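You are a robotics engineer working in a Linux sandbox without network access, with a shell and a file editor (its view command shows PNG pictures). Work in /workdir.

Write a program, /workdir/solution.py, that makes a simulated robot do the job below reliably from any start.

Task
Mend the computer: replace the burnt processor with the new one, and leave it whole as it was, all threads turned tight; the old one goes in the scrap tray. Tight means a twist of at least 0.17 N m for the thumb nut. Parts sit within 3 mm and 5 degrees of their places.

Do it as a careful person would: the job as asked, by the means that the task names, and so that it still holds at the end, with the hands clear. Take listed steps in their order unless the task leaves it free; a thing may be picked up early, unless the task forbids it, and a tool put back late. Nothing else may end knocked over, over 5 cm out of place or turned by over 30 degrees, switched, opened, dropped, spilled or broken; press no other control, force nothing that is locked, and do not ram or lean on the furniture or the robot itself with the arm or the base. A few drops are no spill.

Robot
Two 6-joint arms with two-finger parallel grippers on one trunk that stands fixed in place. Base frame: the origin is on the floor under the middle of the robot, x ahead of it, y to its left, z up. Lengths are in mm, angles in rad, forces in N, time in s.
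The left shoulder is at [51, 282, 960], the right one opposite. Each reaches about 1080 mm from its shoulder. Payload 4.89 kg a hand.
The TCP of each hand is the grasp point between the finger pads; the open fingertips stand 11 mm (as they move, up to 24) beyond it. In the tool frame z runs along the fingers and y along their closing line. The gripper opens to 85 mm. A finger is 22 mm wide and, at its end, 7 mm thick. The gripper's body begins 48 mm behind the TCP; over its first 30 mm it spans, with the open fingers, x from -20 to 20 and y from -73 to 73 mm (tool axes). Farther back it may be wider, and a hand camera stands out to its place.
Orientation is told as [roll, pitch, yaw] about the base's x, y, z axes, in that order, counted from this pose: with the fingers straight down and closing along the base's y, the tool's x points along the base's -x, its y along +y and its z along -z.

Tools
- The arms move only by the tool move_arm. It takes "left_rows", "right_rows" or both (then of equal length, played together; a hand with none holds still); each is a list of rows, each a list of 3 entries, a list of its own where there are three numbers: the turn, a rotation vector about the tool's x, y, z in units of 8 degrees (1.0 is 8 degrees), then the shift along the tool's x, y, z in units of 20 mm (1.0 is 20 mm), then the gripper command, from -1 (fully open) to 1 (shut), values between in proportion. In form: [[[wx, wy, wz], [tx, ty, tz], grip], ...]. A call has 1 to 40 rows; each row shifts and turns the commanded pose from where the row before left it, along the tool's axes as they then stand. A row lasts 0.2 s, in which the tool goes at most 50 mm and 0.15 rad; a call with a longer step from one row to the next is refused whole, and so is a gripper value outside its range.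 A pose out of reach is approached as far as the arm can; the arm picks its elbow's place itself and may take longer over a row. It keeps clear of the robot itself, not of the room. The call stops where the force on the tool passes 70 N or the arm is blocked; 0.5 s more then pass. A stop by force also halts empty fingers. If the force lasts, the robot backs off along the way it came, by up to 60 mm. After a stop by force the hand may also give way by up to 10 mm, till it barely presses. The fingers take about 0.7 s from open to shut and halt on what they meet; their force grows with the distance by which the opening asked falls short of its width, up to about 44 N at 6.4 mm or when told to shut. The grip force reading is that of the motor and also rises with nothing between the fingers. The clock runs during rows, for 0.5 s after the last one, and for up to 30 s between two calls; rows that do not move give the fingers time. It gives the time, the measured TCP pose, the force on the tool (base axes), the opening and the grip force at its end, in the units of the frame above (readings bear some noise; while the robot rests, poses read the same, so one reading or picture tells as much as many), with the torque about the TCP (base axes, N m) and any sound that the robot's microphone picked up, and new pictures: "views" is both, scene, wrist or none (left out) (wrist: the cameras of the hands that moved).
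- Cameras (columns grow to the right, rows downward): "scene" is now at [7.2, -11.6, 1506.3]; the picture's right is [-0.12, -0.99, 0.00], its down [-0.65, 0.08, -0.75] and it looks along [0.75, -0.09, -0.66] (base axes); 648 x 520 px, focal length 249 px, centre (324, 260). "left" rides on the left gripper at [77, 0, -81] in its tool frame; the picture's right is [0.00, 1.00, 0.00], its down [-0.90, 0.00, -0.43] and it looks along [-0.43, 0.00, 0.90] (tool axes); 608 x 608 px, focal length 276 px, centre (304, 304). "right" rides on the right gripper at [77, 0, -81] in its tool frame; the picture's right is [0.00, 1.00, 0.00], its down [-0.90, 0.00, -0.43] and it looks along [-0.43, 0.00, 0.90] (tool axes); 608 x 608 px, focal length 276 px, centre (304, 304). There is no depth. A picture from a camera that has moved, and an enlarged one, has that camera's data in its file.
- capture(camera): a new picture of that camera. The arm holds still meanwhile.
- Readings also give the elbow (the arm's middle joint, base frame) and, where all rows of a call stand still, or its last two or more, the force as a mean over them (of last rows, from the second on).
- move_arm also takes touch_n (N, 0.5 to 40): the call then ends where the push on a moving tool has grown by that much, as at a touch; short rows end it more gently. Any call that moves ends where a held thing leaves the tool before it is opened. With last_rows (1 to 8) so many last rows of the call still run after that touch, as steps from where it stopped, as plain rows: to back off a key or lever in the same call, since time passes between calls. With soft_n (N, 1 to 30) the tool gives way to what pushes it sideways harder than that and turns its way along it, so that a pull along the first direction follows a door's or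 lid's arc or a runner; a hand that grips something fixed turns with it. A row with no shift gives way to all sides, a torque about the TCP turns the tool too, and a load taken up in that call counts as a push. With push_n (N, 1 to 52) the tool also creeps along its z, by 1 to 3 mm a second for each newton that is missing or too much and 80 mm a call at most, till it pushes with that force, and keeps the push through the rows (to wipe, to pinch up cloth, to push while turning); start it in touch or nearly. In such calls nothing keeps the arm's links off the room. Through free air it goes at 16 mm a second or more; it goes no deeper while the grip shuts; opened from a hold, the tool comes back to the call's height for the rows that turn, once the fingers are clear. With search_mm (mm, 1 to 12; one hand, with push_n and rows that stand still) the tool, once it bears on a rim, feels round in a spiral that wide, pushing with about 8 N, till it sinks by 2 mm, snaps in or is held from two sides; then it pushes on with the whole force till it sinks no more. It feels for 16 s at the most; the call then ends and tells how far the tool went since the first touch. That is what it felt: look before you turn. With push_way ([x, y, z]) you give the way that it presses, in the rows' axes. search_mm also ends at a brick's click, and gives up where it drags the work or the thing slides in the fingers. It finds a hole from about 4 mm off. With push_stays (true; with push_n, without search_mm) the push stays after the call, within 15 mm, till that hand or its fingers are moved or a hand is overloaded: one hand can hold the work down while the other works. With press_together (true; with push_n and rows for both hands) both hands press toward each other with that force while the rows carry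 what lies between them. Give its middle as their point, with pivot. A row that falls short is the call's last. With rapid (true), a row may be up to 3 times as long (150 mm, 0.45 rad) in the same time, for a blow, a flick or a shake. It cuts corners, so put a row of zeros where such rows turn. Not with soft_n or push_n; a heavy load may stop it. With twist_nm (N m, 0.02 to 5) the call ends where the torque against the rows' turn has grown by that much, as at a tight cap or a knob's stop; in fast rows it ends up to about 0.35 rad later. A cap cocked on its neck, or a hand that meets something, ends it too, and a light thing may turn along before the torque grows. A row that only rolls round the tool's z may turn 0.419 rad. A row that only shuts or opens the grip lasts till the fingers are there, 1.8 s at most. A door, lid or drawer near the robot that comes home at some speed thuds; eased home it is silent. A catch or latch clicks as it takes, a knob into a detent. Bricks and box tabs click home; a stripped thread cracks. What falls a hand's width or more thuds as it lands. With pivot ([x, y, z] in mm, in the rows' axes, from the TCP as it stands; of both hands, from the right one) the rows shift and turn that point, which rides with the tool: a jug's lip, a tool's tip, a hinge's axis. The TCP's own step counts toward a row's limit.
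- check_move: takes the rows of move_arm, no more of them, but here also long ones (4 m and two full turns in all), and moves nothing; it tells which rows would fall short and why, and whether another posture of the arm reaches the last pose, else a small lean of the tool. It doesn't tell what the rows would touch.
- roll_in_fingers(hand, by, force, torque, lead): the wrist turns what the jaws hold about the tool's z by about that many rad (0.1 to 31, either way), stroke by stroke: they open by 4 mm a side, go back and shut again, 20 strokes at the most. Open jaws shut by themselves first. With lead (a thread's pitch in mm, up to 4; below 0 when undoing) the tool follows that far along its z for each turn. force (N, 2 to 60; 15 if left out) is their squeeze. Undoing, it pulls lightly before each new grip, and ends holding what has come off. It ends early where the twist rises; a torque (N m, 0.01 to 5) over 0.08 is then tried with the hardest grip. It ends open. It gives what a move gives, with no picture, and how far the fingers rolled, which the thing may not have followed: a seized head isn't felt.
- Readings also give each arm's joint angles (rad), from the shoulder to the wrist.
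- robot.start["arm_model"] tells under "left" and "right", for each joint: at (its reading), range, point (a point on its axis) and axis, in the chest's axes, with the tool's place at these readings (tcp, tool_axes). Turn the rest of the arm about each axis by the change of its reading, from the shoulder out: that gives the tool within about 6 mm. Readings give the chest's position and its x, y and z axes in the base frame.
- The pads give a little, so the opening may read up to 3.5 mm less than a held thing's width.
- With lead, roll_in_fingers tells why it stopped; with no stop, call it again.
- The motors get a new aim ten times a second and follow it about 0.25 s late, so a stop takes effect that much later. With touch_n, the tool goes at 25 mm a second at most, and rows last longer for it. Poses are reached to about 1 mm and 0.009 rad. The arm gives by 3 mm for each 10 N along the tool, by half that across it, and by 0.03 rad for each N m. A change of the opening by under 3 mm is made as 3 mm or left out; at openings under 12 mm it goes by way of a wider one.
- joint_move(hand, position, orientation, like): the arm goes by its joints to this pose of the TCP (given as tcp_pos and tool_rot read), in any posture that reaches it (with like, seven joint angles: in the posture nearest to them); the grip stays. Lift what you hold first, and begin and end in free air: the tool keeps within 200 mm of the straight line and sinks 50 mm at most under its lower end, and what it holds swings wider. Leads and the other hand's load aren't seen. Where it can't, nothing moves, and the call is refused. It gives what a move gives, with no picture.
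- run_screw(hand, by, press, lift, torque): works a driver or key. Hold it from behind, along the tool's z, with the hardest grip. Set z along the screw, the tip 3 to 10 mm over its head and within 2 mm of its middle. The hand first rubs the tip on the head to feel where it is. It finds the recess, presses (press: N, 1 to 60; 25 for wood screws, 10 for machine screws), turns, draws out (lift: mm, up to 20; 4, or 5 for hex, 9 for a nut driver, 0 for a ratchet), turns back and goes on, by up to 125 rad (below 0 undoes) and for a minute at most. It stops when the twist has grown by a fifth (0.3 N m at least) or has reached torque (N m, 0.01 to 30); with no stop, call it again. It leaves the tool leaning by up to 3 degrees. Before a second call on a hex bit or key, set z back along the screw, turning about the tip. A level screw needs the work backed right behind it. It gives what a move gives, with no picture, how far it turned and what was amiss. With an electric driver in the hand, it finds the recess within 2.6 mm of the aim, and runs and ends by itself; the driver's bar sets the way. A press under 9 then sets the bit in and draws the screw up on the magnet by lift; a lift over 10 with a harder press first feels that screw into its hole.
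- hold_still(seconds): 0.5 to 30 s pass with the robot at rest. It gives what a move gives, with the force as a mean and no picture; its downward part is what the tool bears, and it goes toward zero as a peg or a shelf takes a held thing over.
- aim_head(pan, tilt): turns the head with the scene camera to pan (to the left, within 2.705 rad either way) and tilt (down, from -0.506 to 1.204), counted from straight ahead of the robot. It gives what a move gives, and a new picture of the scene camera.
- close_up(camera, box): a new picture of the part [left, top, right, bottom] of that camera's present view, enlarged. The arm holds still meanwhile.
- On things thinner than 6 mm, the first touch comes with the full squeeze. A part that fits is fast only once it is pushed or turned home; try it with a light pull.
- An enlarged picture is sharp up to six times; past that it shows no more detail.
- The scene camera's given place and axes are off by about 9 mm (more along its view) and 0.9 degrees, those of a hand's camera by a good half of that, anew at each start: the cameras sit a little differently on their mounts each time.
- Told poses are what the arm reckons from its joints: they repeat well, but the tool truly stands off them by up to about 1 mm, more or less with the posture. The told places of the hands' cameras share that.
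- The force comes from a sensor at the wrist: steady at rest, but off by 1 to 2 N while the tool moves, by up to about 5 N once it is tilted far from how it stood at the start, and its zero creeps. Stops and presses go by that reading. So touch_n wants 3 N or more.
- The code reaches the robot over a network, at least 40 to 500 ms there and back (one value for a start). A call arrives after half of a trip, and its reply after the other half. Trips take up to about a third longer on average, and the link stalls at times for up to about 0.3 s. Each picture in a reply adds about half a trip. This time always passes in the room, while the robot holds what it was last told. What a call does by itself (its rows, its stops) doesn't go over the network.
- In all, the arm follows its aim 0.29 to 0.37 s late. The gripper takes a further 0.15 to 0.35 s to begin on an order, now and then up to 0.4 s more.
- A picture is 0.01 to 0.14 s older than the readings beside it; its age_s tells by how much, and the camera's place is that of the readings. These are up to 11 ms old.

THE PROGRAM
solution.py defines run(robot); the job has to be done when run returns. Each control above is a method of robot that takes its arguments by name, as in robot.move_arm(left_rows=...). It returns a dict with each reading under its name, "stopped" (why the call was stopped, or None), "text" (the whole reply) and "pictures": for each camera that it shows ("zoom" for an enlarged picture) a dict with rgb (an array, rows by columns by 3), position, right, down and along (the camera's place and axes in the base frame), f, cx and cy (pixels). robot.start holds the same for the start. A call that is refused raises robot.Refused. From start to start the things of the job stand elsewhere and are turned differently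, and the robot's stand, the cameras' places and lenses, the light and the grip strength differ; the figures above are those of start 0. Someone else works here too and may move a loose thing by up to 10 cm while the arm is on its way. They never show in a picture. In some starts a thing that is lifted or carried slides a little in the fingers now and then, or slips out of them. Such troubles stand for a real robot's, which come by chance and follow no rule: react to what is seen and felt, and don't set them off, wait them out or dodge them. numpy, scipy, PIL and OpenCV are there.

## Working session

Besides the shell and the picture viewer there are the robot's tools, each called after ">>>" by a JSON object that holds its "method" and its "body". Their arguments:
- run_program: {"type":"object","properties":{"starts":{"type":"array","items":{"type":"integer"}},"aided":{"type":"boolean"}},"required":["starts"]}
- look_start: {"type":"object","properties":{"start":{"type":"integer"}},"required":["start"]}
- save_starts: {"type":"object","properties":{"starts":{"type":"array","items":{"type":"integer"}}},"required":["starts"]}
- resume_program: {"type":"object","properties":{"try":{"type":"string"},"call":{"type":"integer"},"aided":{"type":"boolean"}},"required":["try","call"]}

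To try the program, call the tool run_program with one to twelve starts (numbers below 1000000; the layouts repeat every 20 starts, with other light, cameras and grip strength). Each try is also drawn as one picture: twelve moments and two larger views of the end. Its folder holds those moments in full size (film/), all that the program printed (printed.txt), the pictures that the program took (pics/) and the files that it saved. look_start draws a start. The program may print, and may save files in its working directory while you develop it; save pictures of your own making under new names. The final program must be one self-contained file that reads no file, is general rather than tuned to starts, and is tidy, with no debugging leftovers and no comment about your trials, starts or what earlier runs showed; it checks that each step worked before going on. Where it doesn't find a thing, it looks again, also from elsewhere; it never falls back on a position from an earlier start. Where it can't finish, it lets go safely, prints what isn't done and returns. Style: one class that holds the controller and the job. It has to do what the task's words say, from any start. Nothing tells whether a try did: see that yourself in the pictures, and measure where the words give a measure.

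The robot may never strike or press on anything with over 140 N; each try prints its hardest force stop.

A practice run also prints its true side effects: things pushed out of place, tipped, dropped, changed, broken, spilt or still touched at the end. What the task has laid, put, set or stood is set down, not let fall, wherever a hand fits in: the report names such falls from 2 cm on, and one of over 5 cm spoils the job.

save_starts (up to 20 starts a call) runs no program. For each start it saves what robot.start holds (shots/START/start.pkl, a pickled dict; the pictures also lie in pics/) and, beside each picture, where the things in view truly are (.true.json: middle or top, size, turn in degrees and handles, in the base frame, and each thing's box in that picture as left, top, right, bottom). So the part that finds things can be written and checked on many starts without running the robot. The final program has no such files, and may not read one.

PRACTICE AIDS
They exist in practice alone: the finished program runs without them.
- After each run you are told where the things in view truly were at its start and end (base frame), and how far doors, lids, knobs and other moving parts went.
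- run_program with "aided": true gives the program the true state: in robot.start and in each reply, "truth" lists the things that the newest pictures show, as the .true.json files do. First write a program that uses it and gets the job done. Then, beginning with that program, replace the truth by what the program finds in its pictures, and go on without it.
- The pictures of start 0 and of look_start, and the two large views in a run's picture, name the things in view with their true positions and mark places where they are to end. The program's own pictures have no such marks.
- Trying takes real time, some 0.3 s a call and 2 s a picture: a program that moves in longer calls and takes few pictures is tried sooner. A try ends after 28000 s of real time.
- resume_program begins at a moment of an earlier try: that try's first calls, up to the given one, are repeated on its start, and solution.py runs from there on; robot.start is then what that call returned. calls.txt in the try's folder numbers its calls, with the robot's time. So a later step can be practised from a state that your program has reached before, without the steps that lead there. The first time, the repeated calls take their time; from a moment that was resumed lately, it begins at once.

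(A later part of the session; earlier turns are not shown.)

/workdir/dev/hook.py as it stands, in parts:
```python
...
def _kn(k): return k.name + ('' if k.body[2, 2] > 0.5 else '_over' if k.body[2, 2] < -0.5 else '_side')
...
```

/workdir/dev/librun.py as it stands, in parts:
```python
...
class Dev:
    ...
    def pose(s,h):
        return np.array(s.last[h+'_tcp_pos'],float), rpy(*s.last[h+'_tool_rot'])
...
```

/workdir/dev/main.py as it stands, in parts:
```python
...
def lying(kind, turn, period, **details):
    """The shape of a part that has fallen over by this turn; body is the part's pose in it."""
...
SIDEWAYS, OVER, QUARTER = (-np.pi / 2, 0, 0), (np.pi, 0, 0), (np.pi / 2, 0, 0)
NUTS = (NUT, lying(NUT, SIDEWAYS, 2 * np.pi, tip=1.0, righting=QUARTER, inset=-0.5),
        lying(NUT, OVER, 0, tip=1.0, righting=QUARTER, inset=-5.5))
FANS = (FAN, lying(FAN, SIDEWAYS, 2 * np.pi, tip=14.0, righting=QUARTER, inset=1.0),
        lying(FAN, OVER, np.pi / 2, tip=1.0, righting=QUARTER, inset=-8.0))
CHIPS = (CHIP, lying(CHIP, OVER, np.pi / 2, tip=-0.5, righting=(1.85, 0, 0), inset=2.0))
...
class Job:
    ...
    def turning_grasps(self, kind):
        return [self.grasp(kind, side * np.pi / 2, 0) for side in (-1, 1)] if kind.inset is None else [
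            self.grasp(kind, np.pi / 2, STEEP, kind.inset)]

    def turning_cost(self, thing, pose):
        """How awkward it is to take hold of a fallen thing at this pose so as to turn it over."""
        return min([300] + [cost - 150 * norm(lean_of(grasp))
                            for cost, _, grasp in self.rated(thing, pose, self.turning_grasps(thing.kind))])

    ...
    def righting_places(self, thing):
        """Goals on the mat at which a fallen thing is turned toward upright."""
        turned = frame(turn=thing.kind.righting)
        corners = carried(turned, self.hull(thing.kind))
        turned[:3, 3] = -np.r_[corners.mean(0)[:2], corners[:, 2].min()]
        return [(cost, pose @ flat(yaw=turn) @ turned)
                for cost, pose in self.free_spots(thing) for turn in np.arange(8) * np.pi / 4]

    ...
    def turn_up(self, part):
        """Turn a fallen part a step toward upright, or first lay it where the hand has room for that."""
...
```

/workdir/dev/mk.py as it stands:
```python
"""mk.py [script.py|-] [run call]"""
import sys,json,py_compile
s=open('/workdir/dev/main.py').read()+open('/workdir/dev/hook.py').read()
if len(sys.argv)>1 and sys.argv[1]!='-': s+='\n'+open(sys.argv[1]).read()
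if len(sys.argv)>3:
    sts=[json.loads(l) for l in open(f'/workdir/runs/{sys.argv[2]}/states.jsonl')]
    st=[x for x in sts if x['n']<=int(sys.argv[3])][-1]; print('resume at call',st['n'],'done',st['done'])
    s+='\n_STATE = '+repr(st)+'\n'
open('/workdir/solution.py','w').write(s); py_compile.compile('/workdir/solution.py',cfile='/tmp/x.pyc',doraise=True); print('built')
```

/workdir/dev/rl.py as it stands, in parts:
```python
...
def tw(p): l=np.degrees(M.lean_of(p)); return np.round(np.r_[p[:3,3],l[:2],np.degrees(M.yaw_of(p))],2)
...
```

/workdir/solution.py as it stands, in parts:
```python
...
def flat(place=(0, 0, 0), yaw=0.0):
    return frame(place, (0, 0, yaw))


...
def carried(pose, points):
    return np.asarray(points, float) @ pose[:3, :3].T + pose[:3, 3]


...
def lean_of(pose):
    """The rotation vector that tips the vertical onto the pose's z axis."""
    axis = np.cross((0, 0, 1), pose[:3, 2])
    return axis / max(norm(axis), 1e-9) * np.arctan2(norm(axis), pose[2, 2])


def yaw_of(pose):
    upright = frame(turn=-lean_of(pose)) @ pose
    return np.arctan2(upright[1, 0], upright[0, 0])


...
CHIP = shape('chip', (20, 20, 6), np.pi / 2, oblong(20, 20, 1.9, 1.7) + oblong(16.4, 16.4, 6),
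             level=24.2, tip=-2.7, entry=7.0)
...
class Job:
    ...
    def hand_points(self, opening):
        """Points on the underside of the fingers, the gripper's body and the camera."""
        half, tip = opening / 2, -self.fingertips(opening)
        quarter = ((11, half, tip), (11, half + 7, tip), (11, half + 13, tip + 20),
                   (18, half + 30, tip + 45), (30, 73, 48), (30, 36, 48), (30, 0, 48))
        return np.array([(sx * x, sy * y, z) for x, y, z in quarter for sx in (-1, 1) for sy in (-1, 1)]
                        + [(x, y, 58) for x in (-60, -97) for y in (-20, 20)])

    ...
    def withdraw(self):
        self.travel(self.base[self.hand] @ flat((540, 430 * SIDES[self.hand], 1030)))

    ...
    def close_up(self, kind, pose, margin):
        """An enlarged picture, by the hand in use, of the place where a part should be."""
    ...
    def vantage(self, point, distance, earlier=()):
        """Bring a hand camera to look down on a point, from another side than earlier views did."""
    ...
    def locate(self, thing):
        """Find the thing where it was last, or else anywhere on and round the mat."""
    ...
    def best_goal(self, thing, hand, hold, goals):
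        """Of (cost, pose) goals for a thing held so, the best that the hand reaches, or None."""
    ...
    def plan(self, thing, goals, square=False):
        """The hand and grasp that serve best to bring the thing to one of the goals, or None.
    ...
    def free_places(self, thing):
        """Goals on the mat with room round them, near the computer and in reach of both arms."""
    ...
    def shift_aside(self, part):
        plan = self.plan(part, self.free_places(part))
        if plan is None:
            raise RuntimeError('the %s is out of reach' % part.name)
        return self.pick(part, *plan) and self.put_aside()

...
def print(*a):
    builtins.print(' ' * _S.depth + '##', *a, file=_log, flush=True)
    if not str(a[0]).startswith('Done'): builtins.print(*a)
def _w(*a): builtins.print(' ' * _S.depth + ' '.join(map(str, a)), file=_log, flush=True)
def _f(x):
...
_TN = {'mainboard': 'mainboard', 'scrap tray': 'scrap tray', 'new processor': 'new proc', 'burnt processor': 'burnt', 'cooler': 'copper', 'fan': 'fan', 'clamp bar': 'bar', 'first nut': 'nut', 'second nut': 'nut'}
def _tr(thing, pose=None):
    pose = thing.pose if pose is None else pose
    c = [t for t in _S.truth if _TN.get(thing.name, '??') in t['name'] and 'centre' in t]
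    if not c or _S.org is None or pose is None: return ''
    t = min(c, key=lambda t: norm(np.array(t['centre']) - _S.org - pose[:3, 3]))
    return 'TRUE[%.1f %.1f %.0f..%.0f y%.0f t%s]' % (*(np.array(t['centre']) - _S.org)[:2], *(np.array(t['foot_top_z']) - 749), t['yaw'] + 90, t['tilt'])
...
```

```bash
cd /workdir; sed -i 's/F\.\* o(\\S+)/F.*Tz\\S+ o(\\S+)/' dev/oldstate.py; python3 dev/oldstate.py 014_start0 269 8; cat > dev/x1.py <<'E'
def _script(j):
    def shots(part, n=4):
        taken = []
        for _ in range(n):
            if j.vantage(carried(part.pose, (0, 0, part.kind.size[2] / 2)), 180, taken):
                taken.append(j.close_up(part.kind, part.pose, 26))
        _w('SHOTS', part.name, _kn(part.kind), _f(part.pose), _tr(part))
    def truth_xy(part):
        c = [t for t in _S.truth if _TN[part.name] in t['name'] and 'centre' in t]
        t = min(c, key=lambda t: norm(np.array(t['centre']) - _S.org - part.pose[:3, 3]))
        return (np.array(t['centre']) - _S.org)[:2]
    def still(thing):
        j.close_up(thing.kind, thing.pose, 6); return True
    j.is_still_there = still
    def turn(part, kind, nxt):
        part.kinds, part.kind = (part.kinds[0], kind, nxt), kind
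        for _ in range(4):
            j.turn_up(part)
            if part.kind is not kind or norm(lean_of(part.pose)) > 0.3: break
        _w('TURNED', _kn(part.kind), _f(part.pose))
        body = part.pose @ part.kind.body
        part.kind = nxt; pose = body @ inv(nxt.body)
        part.pose = flat((*pose[:2, 3], 0), yaw_of(pose))
        shots(part, 1)
        part.pose[:2, 3] = truth_xy(part)
        shots(part)
    for part, K, tips, insets in ((j.nuts[0], NUTS, (1, 1), (-4, -0.5)), (j.stack[1], FANS, (1, 14), (-8, 1))):
        up = lying(K[0], (0, 0, 0), K[0].period, tip=tips[0], righting=QUARTER, inset=insets[0])
        side2 = lying(K[0], QUARTER, 2 * np.pi, tip=tips[1], righting=QUARTER, inset=insets[1])
        turn(part, up, side2); turn(part, side2, K[2]); turn(part, K[2], K[1]); turn(part, K[1], K[0])
        part.kinds = K
    up = lying(CHIP, (0, 0, 0), CHIP.period, tip=-1, righting=(1.85, 0, 0), inset=2)
    j.new.kind = CHIP; j.locate(j.new); j.shift_aside(j.new)
    turn(j.new, up, CHIPS[1]); turn(j.new, CHIPS[1], CHIP)
    j.withdraw()
E
python3 dev/mk.py dev/x1.py 014_start0 269
cat > /tmp/dry.py <<'E'
exec(open('/workdir/dev/rl.py').read())
ns={}; os.chdir('/tmp'); exec(open('/workdir/solution.py').read(),ns)
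from scipy.spatial.transform import Rotation as R
class Rb:
    Refused=Exception
    start={}
    def hold_still(s,**k): return dict(left_tcp_pos=[540,430,1030],left_tool_rot=[0,0,0],right_tcp_pos=[753,-93,875],right_tool_rot=[0,0,1.57],left_opening=85,right_opening=51)
j=ns['_restore'](Rb(),ns['_STATE']); G=NS(**ns)
for part,K in ((j.nuts[0],G.NUTS),(j.stack[1],G.FANS),(j.new,G.CHIPS),(j.stack[2],G.BARS)):
  for kind in K[1:]:
    part.kind=kind; p0=part.pose; t=time.time()
    print(part.name,G._kn(kind),tw(p0),'costs',[int(j.turning_cost(part,p0@G.flat(yaw=y))) for y in np.arange(8)*np.pi/4])
    fp=sorted(j.free_places(part),key=G.first); print('   free',[(int(c),tw(p)[[0,1,5]].tolist(),int(j.turning_cost(part,p))) for c,p in fp[:3]])
    part.pose=fp[0][1]; rp=j.righting_places(part); pl=j.plan(part,rp,j.turning_grasps(kind))
    if pl:
        g=j.best_goal(part,pl[0],inv(pl[1]),rp); print('   plan',pl[0],tw(part.pose@pl[1]),'goal',round(g[0]),tw(g[1]@pl[1]),'lowest',G.carried(g[1]@pl[1],j.hand_points(2*kind.size[0]))[[0,1,2,3,-1,-4],2].round(1),time.time()-t)
    else: print('   no plan')
    part.pose=p0
  part.kind=K[0]
E
python3 /tmp/dry.py
```

```text
mainboard [-59.8  -0.1   0.    0.    0.    0.1]
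scrap tray [ 100.7 -189.4    0.     0.     0.     0.1]
new processor [ 90.4 170.1   8.    0.    0.    0. ]
burnt processor [  98.7 -189.4    4.     0.     0.    90.5]
cooler [-115.  -185.     0.     0.     0.     0.1]
fan [-115.   190.     0.     0.     0.     0.1]
clamp bar [-10.  160.    0.    0.    0.    0.1]
first nut [-70.  130.    0.    0.    0.    0.1]
second nut [-130.   130.     0.     0.     0.     0.1]
right [-812.85  121.33 -748.86    0.07   -0.07   -0.01] [-70.54015068   2.40579214  73.43310044]
left [-813.37  121.11 -749.29   -0.01   -0.05   -0.04] [-77.09694894   5.39849301  78.96963047]
resume at call 269 done 8
built
first nut nut_side [-70.  130.    0.    0.    0.    0.1] costs [18, 16, 300, 103, 57, 114, 300, 22]
   free [(-98, [-10.0, -170.0, -179.9], 5), (-95, [-10.0, -200.0, -179.9], 5), (-92, [-10.0, -230.0, -179.9], 5)]
   plan right [  -9.97 -189.41   23.04   57.3     0.1   -89.9 ] goal -101 [  -9.98 -180.74   26.76   32.7     0.06   90.1 ] lowest [12.8  0.9  0.9 12.8 23.2 43.1] 0.3203005790710449
first nut nut_over [-70.  130.    0.    0.    0.    0.1] costs [19, 16, 300, 104, 92, 143, 300, 21]
   free [(-95, [-10.0, -200.0, -179.9], 5), (-91, [-10.0, -230.0, -179.9], 5), (-90, [-25.0, -185.0, 0.1], 0)]
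   plan right [  -9.97 -214.41   23.04   57.3     0.1   -89.9 ] goal -101 [  -9.97 -185.69   26.71   32.7     0.06   90.1 ] lowest [12.7  0.9  0.9 12.7 23.1 43.1] 0.274883508682251
fan fan_side [-115.   190.     0.     0.     0.     0.1] costs [12, 0, 300, 17, 12, 9, 300, 10]
   free [(-103, [-100.0, 220.0, 45.1], 0), (-94, [-100.0, 220.0, -179.9], 9), (-93, [-100.0, 220.0, -44.9], 10)]
   plan right [-113.1   233.05   34.49  -40.44  -40.58  135.1 ] goal -103 [-106.7   213.28   24.49   23.17  -23.08   45.1 ] lowest [12.9  1.1  1.1 12.9 20.9 40.9] 0.3811352252960205
fan fan_over [-115.   190.     0.     0.     0.     0.1] costs [14, 4, 300, 23, 9, 15, 300, 10]
   free [(-94, [-100.0, 220.0, 45.1], 3), (-88, [-100.0, 220.0, -179.9], 9), (-87, [-100.0, 220.0, -44.9], 10)]
   plan right [-106.72  226.7    21.49  -40.44  -40.58  135.1 ] goal -97 [-110.93  209.03   34.49   23.17  -23.08   45.1 ] lowest [22.9 11.1 11.1 22.9 30.9 50.9] 0.40193891525268555
new processor chip_over [ 90.4 170.1   8.    0.    0.    0. ] costs [16, 300, 300, 35, 47, 300, 300, 300]
   free [(-98, [-10.0, -170.0, -179.9], 5), (-94, [-10.0, -200.0, -179.9], 5), (-56, [-10.0, -230.0, -179.9], 5)]
   plan right [  -9.96 -191.02   20.97   57.3     0.1   -89.9 ] goal -100 [  -9.96 -193.06   35.3    48.7     0.08   90.1 ] lowest [28.7 12.1 12.1 28.7  0.7 28.5] 0.21802639961242676
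clamp bar bar_side [-10.  160.    0.    0.    0.    0.1] costs [3, 4, 6, 5, 3, 4, 6, 5]
   free [(10, [-10.0, -185.0, 0.1], 0), (10, [-10.0, -185.0, -179.9], 0), (11, [-10.0, -185.0, 135.1], 1)]
   plan right [ -10.   -185.     34.35    0.      0.     90.1 ] goal 14 [ -10.03 -199.05   29.16  -37.24   -0.06    0.1 ] lowest [ 8.4  8.4 12.  12.  63.2 87.4] 0.3825232982635498
```

```bash
cd /workdir; ls; ls dev; wc -l dev/main.py solution.py; ls runs | tail -30
```

```text
__pycache__
dev
pics
runs
shots
solution.py
start0
a1.py
a2.py
a3.py
a4.py
a5.py
a6.py
a7.py
a8.py
a9.py
b1.py
b2.py
b3.py
b4.py
b5.py
common.py
ctx.py
data.py
dims.py
e1.py
e10.py
e2.py
e3.py
e4.py
e5.py
e6.py
e7.py
e8.py
e9.py
ev.py
hook.py
ins.py
lib.py
librun.py
main.py
main_v1.py
main_v2.py
mk.py
mk.sh
mont.py
off.py
oldstate.py
rl.py
show.py
t1.py
t2.py
t3.py
x1.py
  1410 dev/main.py
  1552 solution.py
  2962 total
003_start0
004_start0
005_start0
006_start0
007_start0
007_start10
007_start15
007_start28
008_start0
009_start0
010_start0
011_start0
011_start1
011_start4
011_start5
012_start0
012_start5
013_start5
014_start0
014_start1
014_start10
014_start11
014_start2
014_start3
014_start4
014_start5
014_start6
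014_start7
014_start8
014_start9
```

```bash
cd /workdir; sed -n 1,420p dev/main.py
```

```text
"""Replace the burnt processor of the computer that lies on the blue work mat.

Poses are 4x4 matrices in the mat's frame: the origin is in its middle, z points up from its
top, lengths are in mm. A part's frame lies in the middle of its underside. A hand's frame is
its tool frame turned so that z points up, and y along the closing line, when the fingers hang.
"""
from itertools import product
from types import SimpleNamespace

import cv2
import numpy as np
from numpy.lib.stride_tricks import sliding_window_view
from numpy.linalg import inv, norm
from scipy.ndimage import gaussian_filter1d
from scipy.optimize import least_squares
from scipy.spatial.transform import Rotation


def frame(place=(0, 0, 0), turn=(0, 0, 0)):
    pose = np.eye(4)
    pose[:3, :3] = Rotation.from_rotvec(turn).as_matrix()
    pose[:3, 3] = place
    return pose


def flat(place=(0, 0, 0), yaw=0.0):
    return frame(place, (0, 0, yaw))


def raised(pose, height):
    return frame((0, 0, height)) @ pose


def carried(pose, points):
    return np.asarray(points, float) @ pose[:3, :3].T + pose[:3, 3]


def twist_of(pose):
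    return np.r_[pose[:3, 3], Rotation.from_matrix(pose[:3, :3]).as_rotvec()]


def lean_of(pose):
    """The rotation vector that tips the vertical onto the pose's z axis."""
    axis = np.cross((0, 0, 1), pose[:3, 2])
    return axis / max(norm(axis), 1e-9) * np.arctan2(norm(axis), pose[2, 2])


def yaw_of(pose):
    upright = frame(turn=-lean_of(pose)) @ pose
    return np.arctan2(upright[1, 0], upright[0, 0])


def wrapped(angle, period=2 * np.pi):
    return (angle + period / 2) % period - period / 2


def first(option):
    return option[0]


def rim(points, normals, z, wall):
    """The edge of a level face at these points and, where it has a wall, the foot of that.

    A row holds a point, the direction of the edge, and the normals of the two faces that meet
    there, each as long as its face is wide.
    """
    faces = [(z, (0, 0, 10))] + [(z - wall, (0, 0, -10))] * bool(wall)
    return [((x, y, height), (-ny, nx, 0), face, (wall * nx, wall * ny, 0) if wall else face)
            for height, face in faces for (x, y), (nx, ny) in zip(points, normals)]


def edge(normal, offset, ends, z, wall=0.0):
    nx, ny = normal
    along = np.linspace(*ends, max(2, int(min(abs(ends[1] - ends[0]) / 1.5, 40))))
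    points = [(nx * offset + abs(ny) * s, ny * offset + abs(nx) * s) for s in along]
    return rim(points, [normal] * len(along), z, wall)


def oblong(half_x, half_y, z, wall=0.0, at=(0, 0), corner=1.5):
    rows = []
    for sign in (-1, 1):
        rows += edge((sign, 0), half_x + sign * at[0],
                     (at[1] - half_y + corner, at[1] + half_y - corner), z, wall)
        rows += edge((0, sign), half_y + sign * at[1],
                     (at[0] - half_x + corner, at[0] + half_x - corner), z, wall)
    return rows


def circle(count):
    angles = np.linspace(0, 2 * np.pi, count, endpoint=False)
    return np.c_[np.cos(angles), np.sin(angles)]


def ring(radius, z, wall=0.0, at=(0, 0)):
    normals = circle(int(10 + 3 * radius))
    return rim(at + radius * normals, normals, z, wall)


def posts(corners, low, high):
    """The upright edges of a prism whose corners are given counter-clockwise."""
    sides = np.roll(corners, -1, 0) - corners
    normals = np.c_[sides[:, 1], -sides[:, 0], np.zeros(len(sides))]
    return [((*corner, z), (0, 0, 1), normals[k - 1], normals[k])
            for k, corner in enumerate(corners) for z in np.arange(low + 1, high - 0.5, 1.3)]


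def beneath(rows):
    """The same edges on a face that looks down."""
    return list(np.array(rows) * ((1, 1, 1), (1, 1, 1), (1, 1, -1), (1, 1, -1)))


def shape(name, size, period, edges, level=0.0, body=np.eye(4), **details):
    return SimpleNamespace(name=name, size=np.array(size, float), period=period, body=body,
                           edges=np.array(edges, float), level=level, **details)


def lying(kind, turn, period, **details):
    """The shape of a part that has fallen over by this turn; body is the part's pose in it."""
    half = abs(frame(turn=turn)[:3, :3]) @ (kind.size * (1, 1, 0.5))
    body = frame((0, 0, half[2]), turn) @ flat((0, 0, -kind.size[2] / 2))
    edges = kind.edges @ body[:3, :3].T
    edges[:, 0] += body[:3, 3]
    return shape(kind.name, half * (1, 1, 2), period, edges, body=body, entry=0, **details)


def item(name, *kinds):
    return SimpleNamespace(name=name, kinds=kinds, kind=kinds[0], pose=None, home=None,
                           fallen=False, views=[], missed=[])


def sighting(kind, pose, support=0.0):
    return SimpleNamespace(kind=kind, pose=pose, support=support)


def likeliest(sightings):
    return sorted(sightings, key=lambda seen: -seen.support)


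# The parts. size: half width, half length and height. period: the turn after which a part looks
# the same. level: the height of its underside in the computer. tip: how high over its underside
# the fingertips grip it. entry: how far over its level it has to be lifted to come clear.
STUD = 42.0
STUD_TOP = 85.0
SQUARE = np.array([(1, 1), (-1, 1), (-1, -1), (1, -1)])
NUT = shape('nut', (12.3, 12.3, 14.7), 0,
            ring(12.3, 14.7, 10) + ring(3.3, 14.7) + beneath(ring(6.5, 0) + ring(3.3, 0))
            + posts(12.3 * circle(80), 4.7, 14.7) + posts(6.5 * circle(40), 0, 4.7),
            level=74.7, tip=5.3, entry=10.5)
BAR = shape('bar', (8, 52, 6), np.pi,
            oblong(7.95, 51.85, 6, 5) + ring(3.7, 6, at=(0, STUD)) + ring(3.7, 6, at=(0, -STUD))
            + beneath(ring(3.7, 1, at=(0, STUD)) + ring(3.7, 1, at=(0, -STUD)))
            + posts(SQUARE * (7.95, 51.85), 1, 6),
            level=68.7, tip=0.3, entry=16.5)
FAN = shape('fan', (25, 25, 12), np.pi / 2,
            oblong(24.95, 24.95, 12, 12) + ring(23.65, 12) + ring(9, 11.6) + beneath(ring(23.65, 0))
            + sum((ring(2.1, 12, at=at) + beneath(ring(2.1, 0, at=at)) for at in 20.5 * SQUARE), [])
            + posts(24.95 * SQUARE, 0, 12),
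            level=55.8, tip=6.3, entry=6.0)
COOLER = shape('cooler', (28, 50, 38.2), np.pi,
               sum((ring(7.5, 38.2, at=(0, s * STUD)) + ring(3.55, 38.2, at=(0, s * STUD))
                    + edge((s, 0), 27.45, (-19, 19), 31.2) + edge((0, s), 26.9, (-19, 19), 31.2)
                    for s in (-1, 1)), []),
               level=30.3, tip=11.0, entry=55.0)
CHIP = shape('chip', (20, 20, 6), np.pi / 2, oblong(20, 20, 1.9, 1.7) + oblong(16.4, 16.4, 6),
             level=24.2, tip=-2.7, entry=7.0)
TRAY = shape('tray', (42.5, 50, 22), np.pi,
             oblong(42.5, 50, 22, corner=13) + oblong(39.5, 47, 22, corner=10))
SOCKET = shape('socket', (25, 48, 28.2), np.pi,
               sum((edge((0, s), 25, (-24, 24), 28.2) + edge((s, 0), 25, (13, 24), 28.2)
                    + edge((s, 0), 25, (-24, -13), 28.2) + ring(5.9, 30.1, at=(0, s * STUD))
                    for s in (-1, 1)), []))
BOARD = shape('board', (120, 105, 16), 2 * np.pi,
              oblong(95, 95, 6.4, at=(25, -10)) + oblong(85, 85, 16.4, at=(25, -10))
              + oblong(13, 14, 18.4, at=(68, -4)) + ring(10, 19.4, at=(69, -44)))

# How parts may lie after a fall. righting: the turn that brings them back toward upright.
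# inset: where along their y the fingertips grip them for it, if the hand has to lean far over.
SIDEWAYS, OVER, QUARTER = (-np.pi / 2, 0, 0), (np.pi, 0, 0), (np.pi / 2, 0, 0)
NUTS = (NUT, lying(NUT, SIDEWAYS, 2 * np.pi, tip=1.0, righting=QUARTER, inset=-0.5),
        lying(NUT, OVER, 0, tip=1.0, righting=QUARTER, inset=-5.5))
FANS = (FAN, lying(FAN, SIDEWAYS, 2 * np.pi, tip=14.0, righting=QUARTER, inset=1.0),
        lying(FAN, OVER, np.pi / 2, tip=1.0, righting=QUARTER, inset=-8.0))
CHIPS = (CHIP, lying(CHIP, OVER, np.pi / 2, tip=-0.5, righting=(1.85, 0, 0), inset=2.0))
BARS = (BAR, lying(BAR, (0, np.pi / 2, 0), 2 * np.pi, tip=10.5, righting=(0, -0.65, 0), inset=None))
STEEP = 1.0                       # rad that the hand leans to turn a part over

# What stands up from the mainboard, whose frame lies under the socket: middle, half size, top.
BOARD_BLOCKS = (((25, -10), (95, 95), 17), ((25, -78), (76, 11), 47), ((100, 5), (11, 70), 48),
                ((-12, 66), (29, 5), 30), ((72, 49), (5, 16), 30),
                ((0, STUD), (4, 4), STUD_TOP), ((0, -STUD), (4, 4), STUD_TOP))
# Points on the yellow corner of the processor, and on the yellow mark beside the socket.
MARKS = {'chip': ((-18.2, 18.2, 2), (-14, 14, 6), (-13, 13.5, 6)),
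         'socket': ((-31, 32, 16), (-30, 33, 16), (-32, 31, 16))}
MAT = np.array([155.0, 270.0])    # half size of the blue field
GRID = 50                         # spacing of the lines printed on it
TRAY_FLOOR = 4.0
CIRCUIT_BOARD = 16.0              # height of its top
RAILS = 8.0                       # height of the rails under the new processor
PITCH = 1.0                       # of the studs' thread
TIGHT = 0.17                      # N m that the task asks of a nut
TWIST = 0.27                      # N m that it is given
PULL = 8.0                        # N that lift any part, but not the computer
SPREAD = 11.0                     # by how much the fingers open wider than a part
TRIES = 12

SIDES = {'left': 1, 'right': -1}
TOOL_AXES = np.array([-1, 1, -1])    # signs that take a hand's axes to its tool's
WRIST_RANGE = 2.8
FINEST_STEP = np.array([0.65, 0.65, 0.65, 0.006, 0.006, 0.006])
LEVEL_AXES, UPRIGHT_AXES, ALL_AXES = (0, 1, 5), (0, 1, 2, 5), range(6)
# Where the left hand looks at the grid from; the right one mirrors it: place, lean and yaw.
STANCES = (((-40, 150, 185), (0, 0), 0), ((-40, 150, 175), (0, 0), 1.1),
           ((-40, 150, 170), (0, 0), 2.2), ((-60, 40, 150), (0, 0), 1.6),
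           ((-70, -150, 160), (0, 0), 0.8), ((-80, -60, 150), (0, 0), -1.2),
           ((-80, 130, 165), (0, 0), -2.2), ((-90, 190, 135), (0, 0), -1.4),
           ((-70, 160, 150), (0, -0.45), -0.3), ((-60, 190, 160), (0.35, 0), 0),
           ((10, 150, 170), (-0.25, -0.25), 0.3))


class Job:
    """The controller of both arms, and the repair done with it."""

    def __init__(self, robot):
        self.robot = robot
        self.state = robot.start
        self.hand = 'right'
        self.aim = {hand: self.told(hand) for hand in SIDES}
        self.opening = dict.fromkeys(SIDES, 85.0)
        self.base = {hand: np.eye(4) for hand in SIDES}
        self.lens = {hand: self.view_of(robot.start['pictures'][hand]) for hand in SIDES}
        self.mount = {hand: inv(self.aim[hand]) @ self.lens[hand].pose for hand in SIDES}
        self.load, self.hold = None, None
        self.overviews, self.stands = [], []
        self.board, self.tray = item('mainboard', BOARD), item('scrap tray', TRAY)
        self.new, self.burnt = item('new processor', *CHIPS), item('burnt processor', *CHIPS)
        self.nuts = [item('first nut', *NUTS), item('second nut', *NUTS)]
        self.stack = [item('cooler', COOLER), item('fan', *FANS), item('clamp bar', *BARS)] + self.nuts
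        self.parts = [self.new, self.burnt] + self.stack
        self.things = [self.board, self.tray] + self.parts
        self.seat = np.eye(4)

    # ---------------------------------------------------------------- moving

    def told(self, hand):
        """The hand's pose in the base frame, as its arm reckons it."""
        turn = Rotation.from_euler('xyz', self.state[hand + '_tool_rot']).as_rotvec()
        return frame(self.state[hand + '_tcp_pos'], turn)

    def where(self):
        return self.base[self.hand] @ self.told(self.hand)

    def aimed(self):
        return self.base[self.hand] @ self.aim[self.hand]

    def posture(self, hand, pose):
        """The mm of reach left at a pose, and how far the last joint is from its middle."""
        told = inv(self.base[hand]) @ pose
        wrist = carried(told, (0, 0, 242)) - (60, 420 * SIDES[hand], 960)
        heading = (np.arctan2(wrist[1], wrist[0])
                   + SIDES[hand] * np.arcsin(133.3 / max(norm(wrist[:2]), 134)))
        across = np.array([-np.sin(heading), np.cos(heading), 0])
        outward = np.cross(across, told[:3, 2])
        outward /= norm(outward)
        stretch = wrist - across * (wrist @ across) - 99.7 * outward
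        headroom = carried(pose, (0, 0, 242))[2] - 99.7 * outward[2] - 150
        return min(817 - norm(stretch), headroom), np.arctan2(-outward @ told[:3, 1], outward @ told[:3, 0])

    def spare(self, hand, pose):
        """How well a hand reaches a pose and the air over it, in mm; below zero it does not."""
        reach, winding = self.posture(hand, raised(pose, 45))
        return min(reach - 2, 400 * (WRIST_RANGE + 0.1 - abs(winding)))

    @staticmethod
    def strain(spare):
        """What it costs to work with so little reach to spare."""
        return np.interp(spare, (0, 12, 50), (30, 14, 0))

    def effort(self, hand, pose):
        """What it costs to change to this hand and to roll its wrist to a pose."""
        now = self.base[hand] @ self.aim[hand]
        return 2.5 * abs(self.posture(hand, pose)[1] - self.posture(hand, now)[1]) + 8 * (hand != self.hand)

    def wound(self, hand, pose, winding):
        return pose @ flat(yaw=winding - self.posture(hand, pose)[1])

    def row(self, step=np.zeros(6)):
        shift, turn = step[:3] * TOOL_AXES / 20, step[3:] * TOOL_AXES / np.radians(8)
        return [turn.tolist(), shift.tolist(), 1 - 2 * self.opening[self.hand] / 85]

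    def play(self, rows, **limits):
        """Run rows; gives why they were stopped, or ''. Notes a load that has left the fingers."""
        self.state = self.robot.move_arm(**{self.hand + '_rows': rows}, **limits)
        stop = self.state['stopped'] or ('out of reach' * ('out of reach' in self.state['text']))
        if self.load and 'left the tool' in stop:
            self.state = self.robot.move_arm(**{self.hand + '_rows': [self.row()]})
        if self.load and self.gap() < 1.2 * self.load.kind.size[0] - 1:
            print('The', self.load.name, 'has slipped out of the fingers.')
            self.load.fallen = True
            self.release()
            return 'slipped'
        return stop

    def follow(self, path, **limits):
        hand = self.hand
        path = [inv(self.base[hand]) @ pose for pose in path]
        for done in range(0, len(path), 40):
            poses = [self.aim[hand]] + path[done:done + 40]
            stop = self.play([self.row(twist_of(inv(a) @ b)) for a, b in zip(poses, poses[1:])],
                             **limits)
            self.aim[hand] = self.told(hand) if stop else poses[-1]
            if "row's line" in stop:
                way = (poses[-1] - poses[0])[:3, 3]
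                share = (self.told(hand) - poses[0])[:3, 3] @ way / (way @ way)
                self.aim[hand] = frame(share * way) @ poses[0]
            if stop:
                return stop
        return ''

    def between(self, start, goal, step):
        """Poses on the straight way, with the wrist turning the way that its range allows."""
        turn = yaw_of(goal) - yaw_of(start)
        winding = self.posture(self.hand, goal)[1] - self.posture(self.hand, start)[1]
        turn = winding + wrapped(turn - winding)
        shift, tipping = (goal - start)[:3, 3], lean_of(goal) - lean_of(start)
        count = int(max(norm(shift) / step, (abs(turn) + norm(tipping)) / 0.14)) + 1
        return [frame(start[:3, 3] + share * shift, lean_of(start) + share * tipping)
                @ flat(yaw=yaw_of(start) + share * turn) for share in np.linspace(0, 1, count + 1)]

    def line(self, goal, step=30, **limits):
        return self.follow(self.between(self.aimed(), goal, step)[1:], **limits)

    def anchor(self):
        """Take the arm's reading as its aim, where they differ by more than its finest step."""
        aim, told = self.aim[self.hand], self.told(self.hand)
        error = np.r_[(told - aim)[:3, 3], twist_of(told @ inv(aim))[3:]]
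        shift, turn = np.split(error * (abs(error) > FINEST_STEP), 2)
        self.aim[self.hand] = frame(aim[:3, 3] + shift, turn) @ frame(turn=twist_of(aim)[3:])

    def line_up(self, goal):
        """Come exactly over a goal, a little lower than the hand is now."""
        self.anchor()
        self.line(raised(goal, self.aimed()[2, 3] - goal[2, 3] - 3), 3, touch_n=6)

    def lower(self, goal, force=4.0):
        """Go gently down till the goal or a touch; gives the height left."""
        for _ in range(2):
            before = self.where()[2, 3]
            stop = self.line(goal, 2.5, touch_n=force)
            left = self.where()[2, 3] - goal[2, 3]
            if not stop or left < 5 or before - self.where()[2, 3] < 2:
                break
        return left

    def roll(self, angle, **limits):
        count = int(abs(angle) / 0.4) + 1
        start = self.aim[self.hand]
        stop = self.play([self.row(np.r_[np.zeros(5), angle / count])] * count, **limits)
        self.aim[self.hand] = self.told(self.hand) if stop else start @ flat(yaw=angle)
        return stop

    def wind(self, winding, **limits):
        return self.roll(winding - self.posture(self.hand, self.aimed())[1], **limits)

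    def fingers(self, opening):
        self.opening[self.hand] = min(opening, 85.0)
        self.play([self.row()])

    def gap(self):
        return self.state[self.hand + '_opening']

    @staticmethod
    def fingertips(opening):
        """How far the fingertips stand beyond the TCP."""
        return np.interp(opening, (0, 24, 40, 56, 70, 85), (23.9, 23.7, 22.6, 19.7, 16.1, 11))

    def hand_points(self, opening):
        """Points on the underside of the fingers, the gripper's body and the camera."""
        half, tip = opening / 2, -self.fingertips(opening)
        quarter = ((11, half, tip), (11, half + 7, tip), (0, half + 4, tip), (11, half + 13, tip + 20),
                   (18, half + 30, tip + 45), (30, 73, 48), (30, 36, 48), (30, 0, 48), (45, 40, 110),
                   (60, 40, 180), (60, 40, 260))
        return np.array([(sx * x, sy * y, z) for x, y, z in quarter for sx, sy in SQUARE]
                        + [(x, y, 58) for x in (-60, -97) for y in (-20, 20)])

    @staticmethod
    def hull(kind, heights=(0, 1)):
        """Points on the underside and the top of the box round a part."""
        across = (np.linspace(-half, half, 2 + int(half / 12)) for half in kind.size[:2])
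        return np.array(list(product(*across, kind.size[2] * np.array(heights))))

    def distances(self, points, but=None):
        """For each obstacle and point: the level distance between them, and the height over it."""
        boxes = [(flat(), (0, 0), 0)] + [(pose, CHIP.size[:2], RAILS) for pose in self.stands]
        for thing in self.things:
            if thing.pose is None or thing is but or thing is self.load:
                continue
            if thing is self.board:
                boxes += [(thing.pose @ flat((*at, 0)), half, top) for at, half, top in BOARD_BLOCKS]
            else:
                footing = flat((*thing.pose[:2, 3], 0), yaw_of(thing.pose))
                extent = abs(carried(inv(footing) @ thing.pose, self.hull(thing.kind))).max(0)
                boxes.append((footing, extent[:2], extent[2]))
        level = [norm(np.maximum(abs(carried(inv(pose), points)[..., :2]) - half, 0), axis=-1)
                 for pose, half, _ in boxes]
        return np.array(level), np.array([points[..., 2] - top for _, _, top in boxes])

    def crowding(self, pose, thing):
        """How many obstacles the hand, open for the thing, would touch or nearly touch at a pose."""
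        points = carried(pose, self.hand_points(2 * thing.kind.size[0] + SPREAD))
        return np.clip(1 - np.maximum(*self.distances(points, thing)).min(1) / 6, 0, 1).sum()

    def lift_needed(self, poses, floor):
        """How much higher each pose has to be for the hand and its load to pass over everything."""
        points = self.hand_points(self.gap())
        if self.load:
            points = np.r_[points, carried(self.hold, self.hull(self.load.kind))]
        points = np.array([carried(pose, points) for pose in poses])
        level, over = self.distances(points)
        lack = np.where(level < 20, 12 - over, 0).max((0, 2))
        return np.maximum(np.maximum(lack, floor - points[..., 2].min(1)), 0)
```

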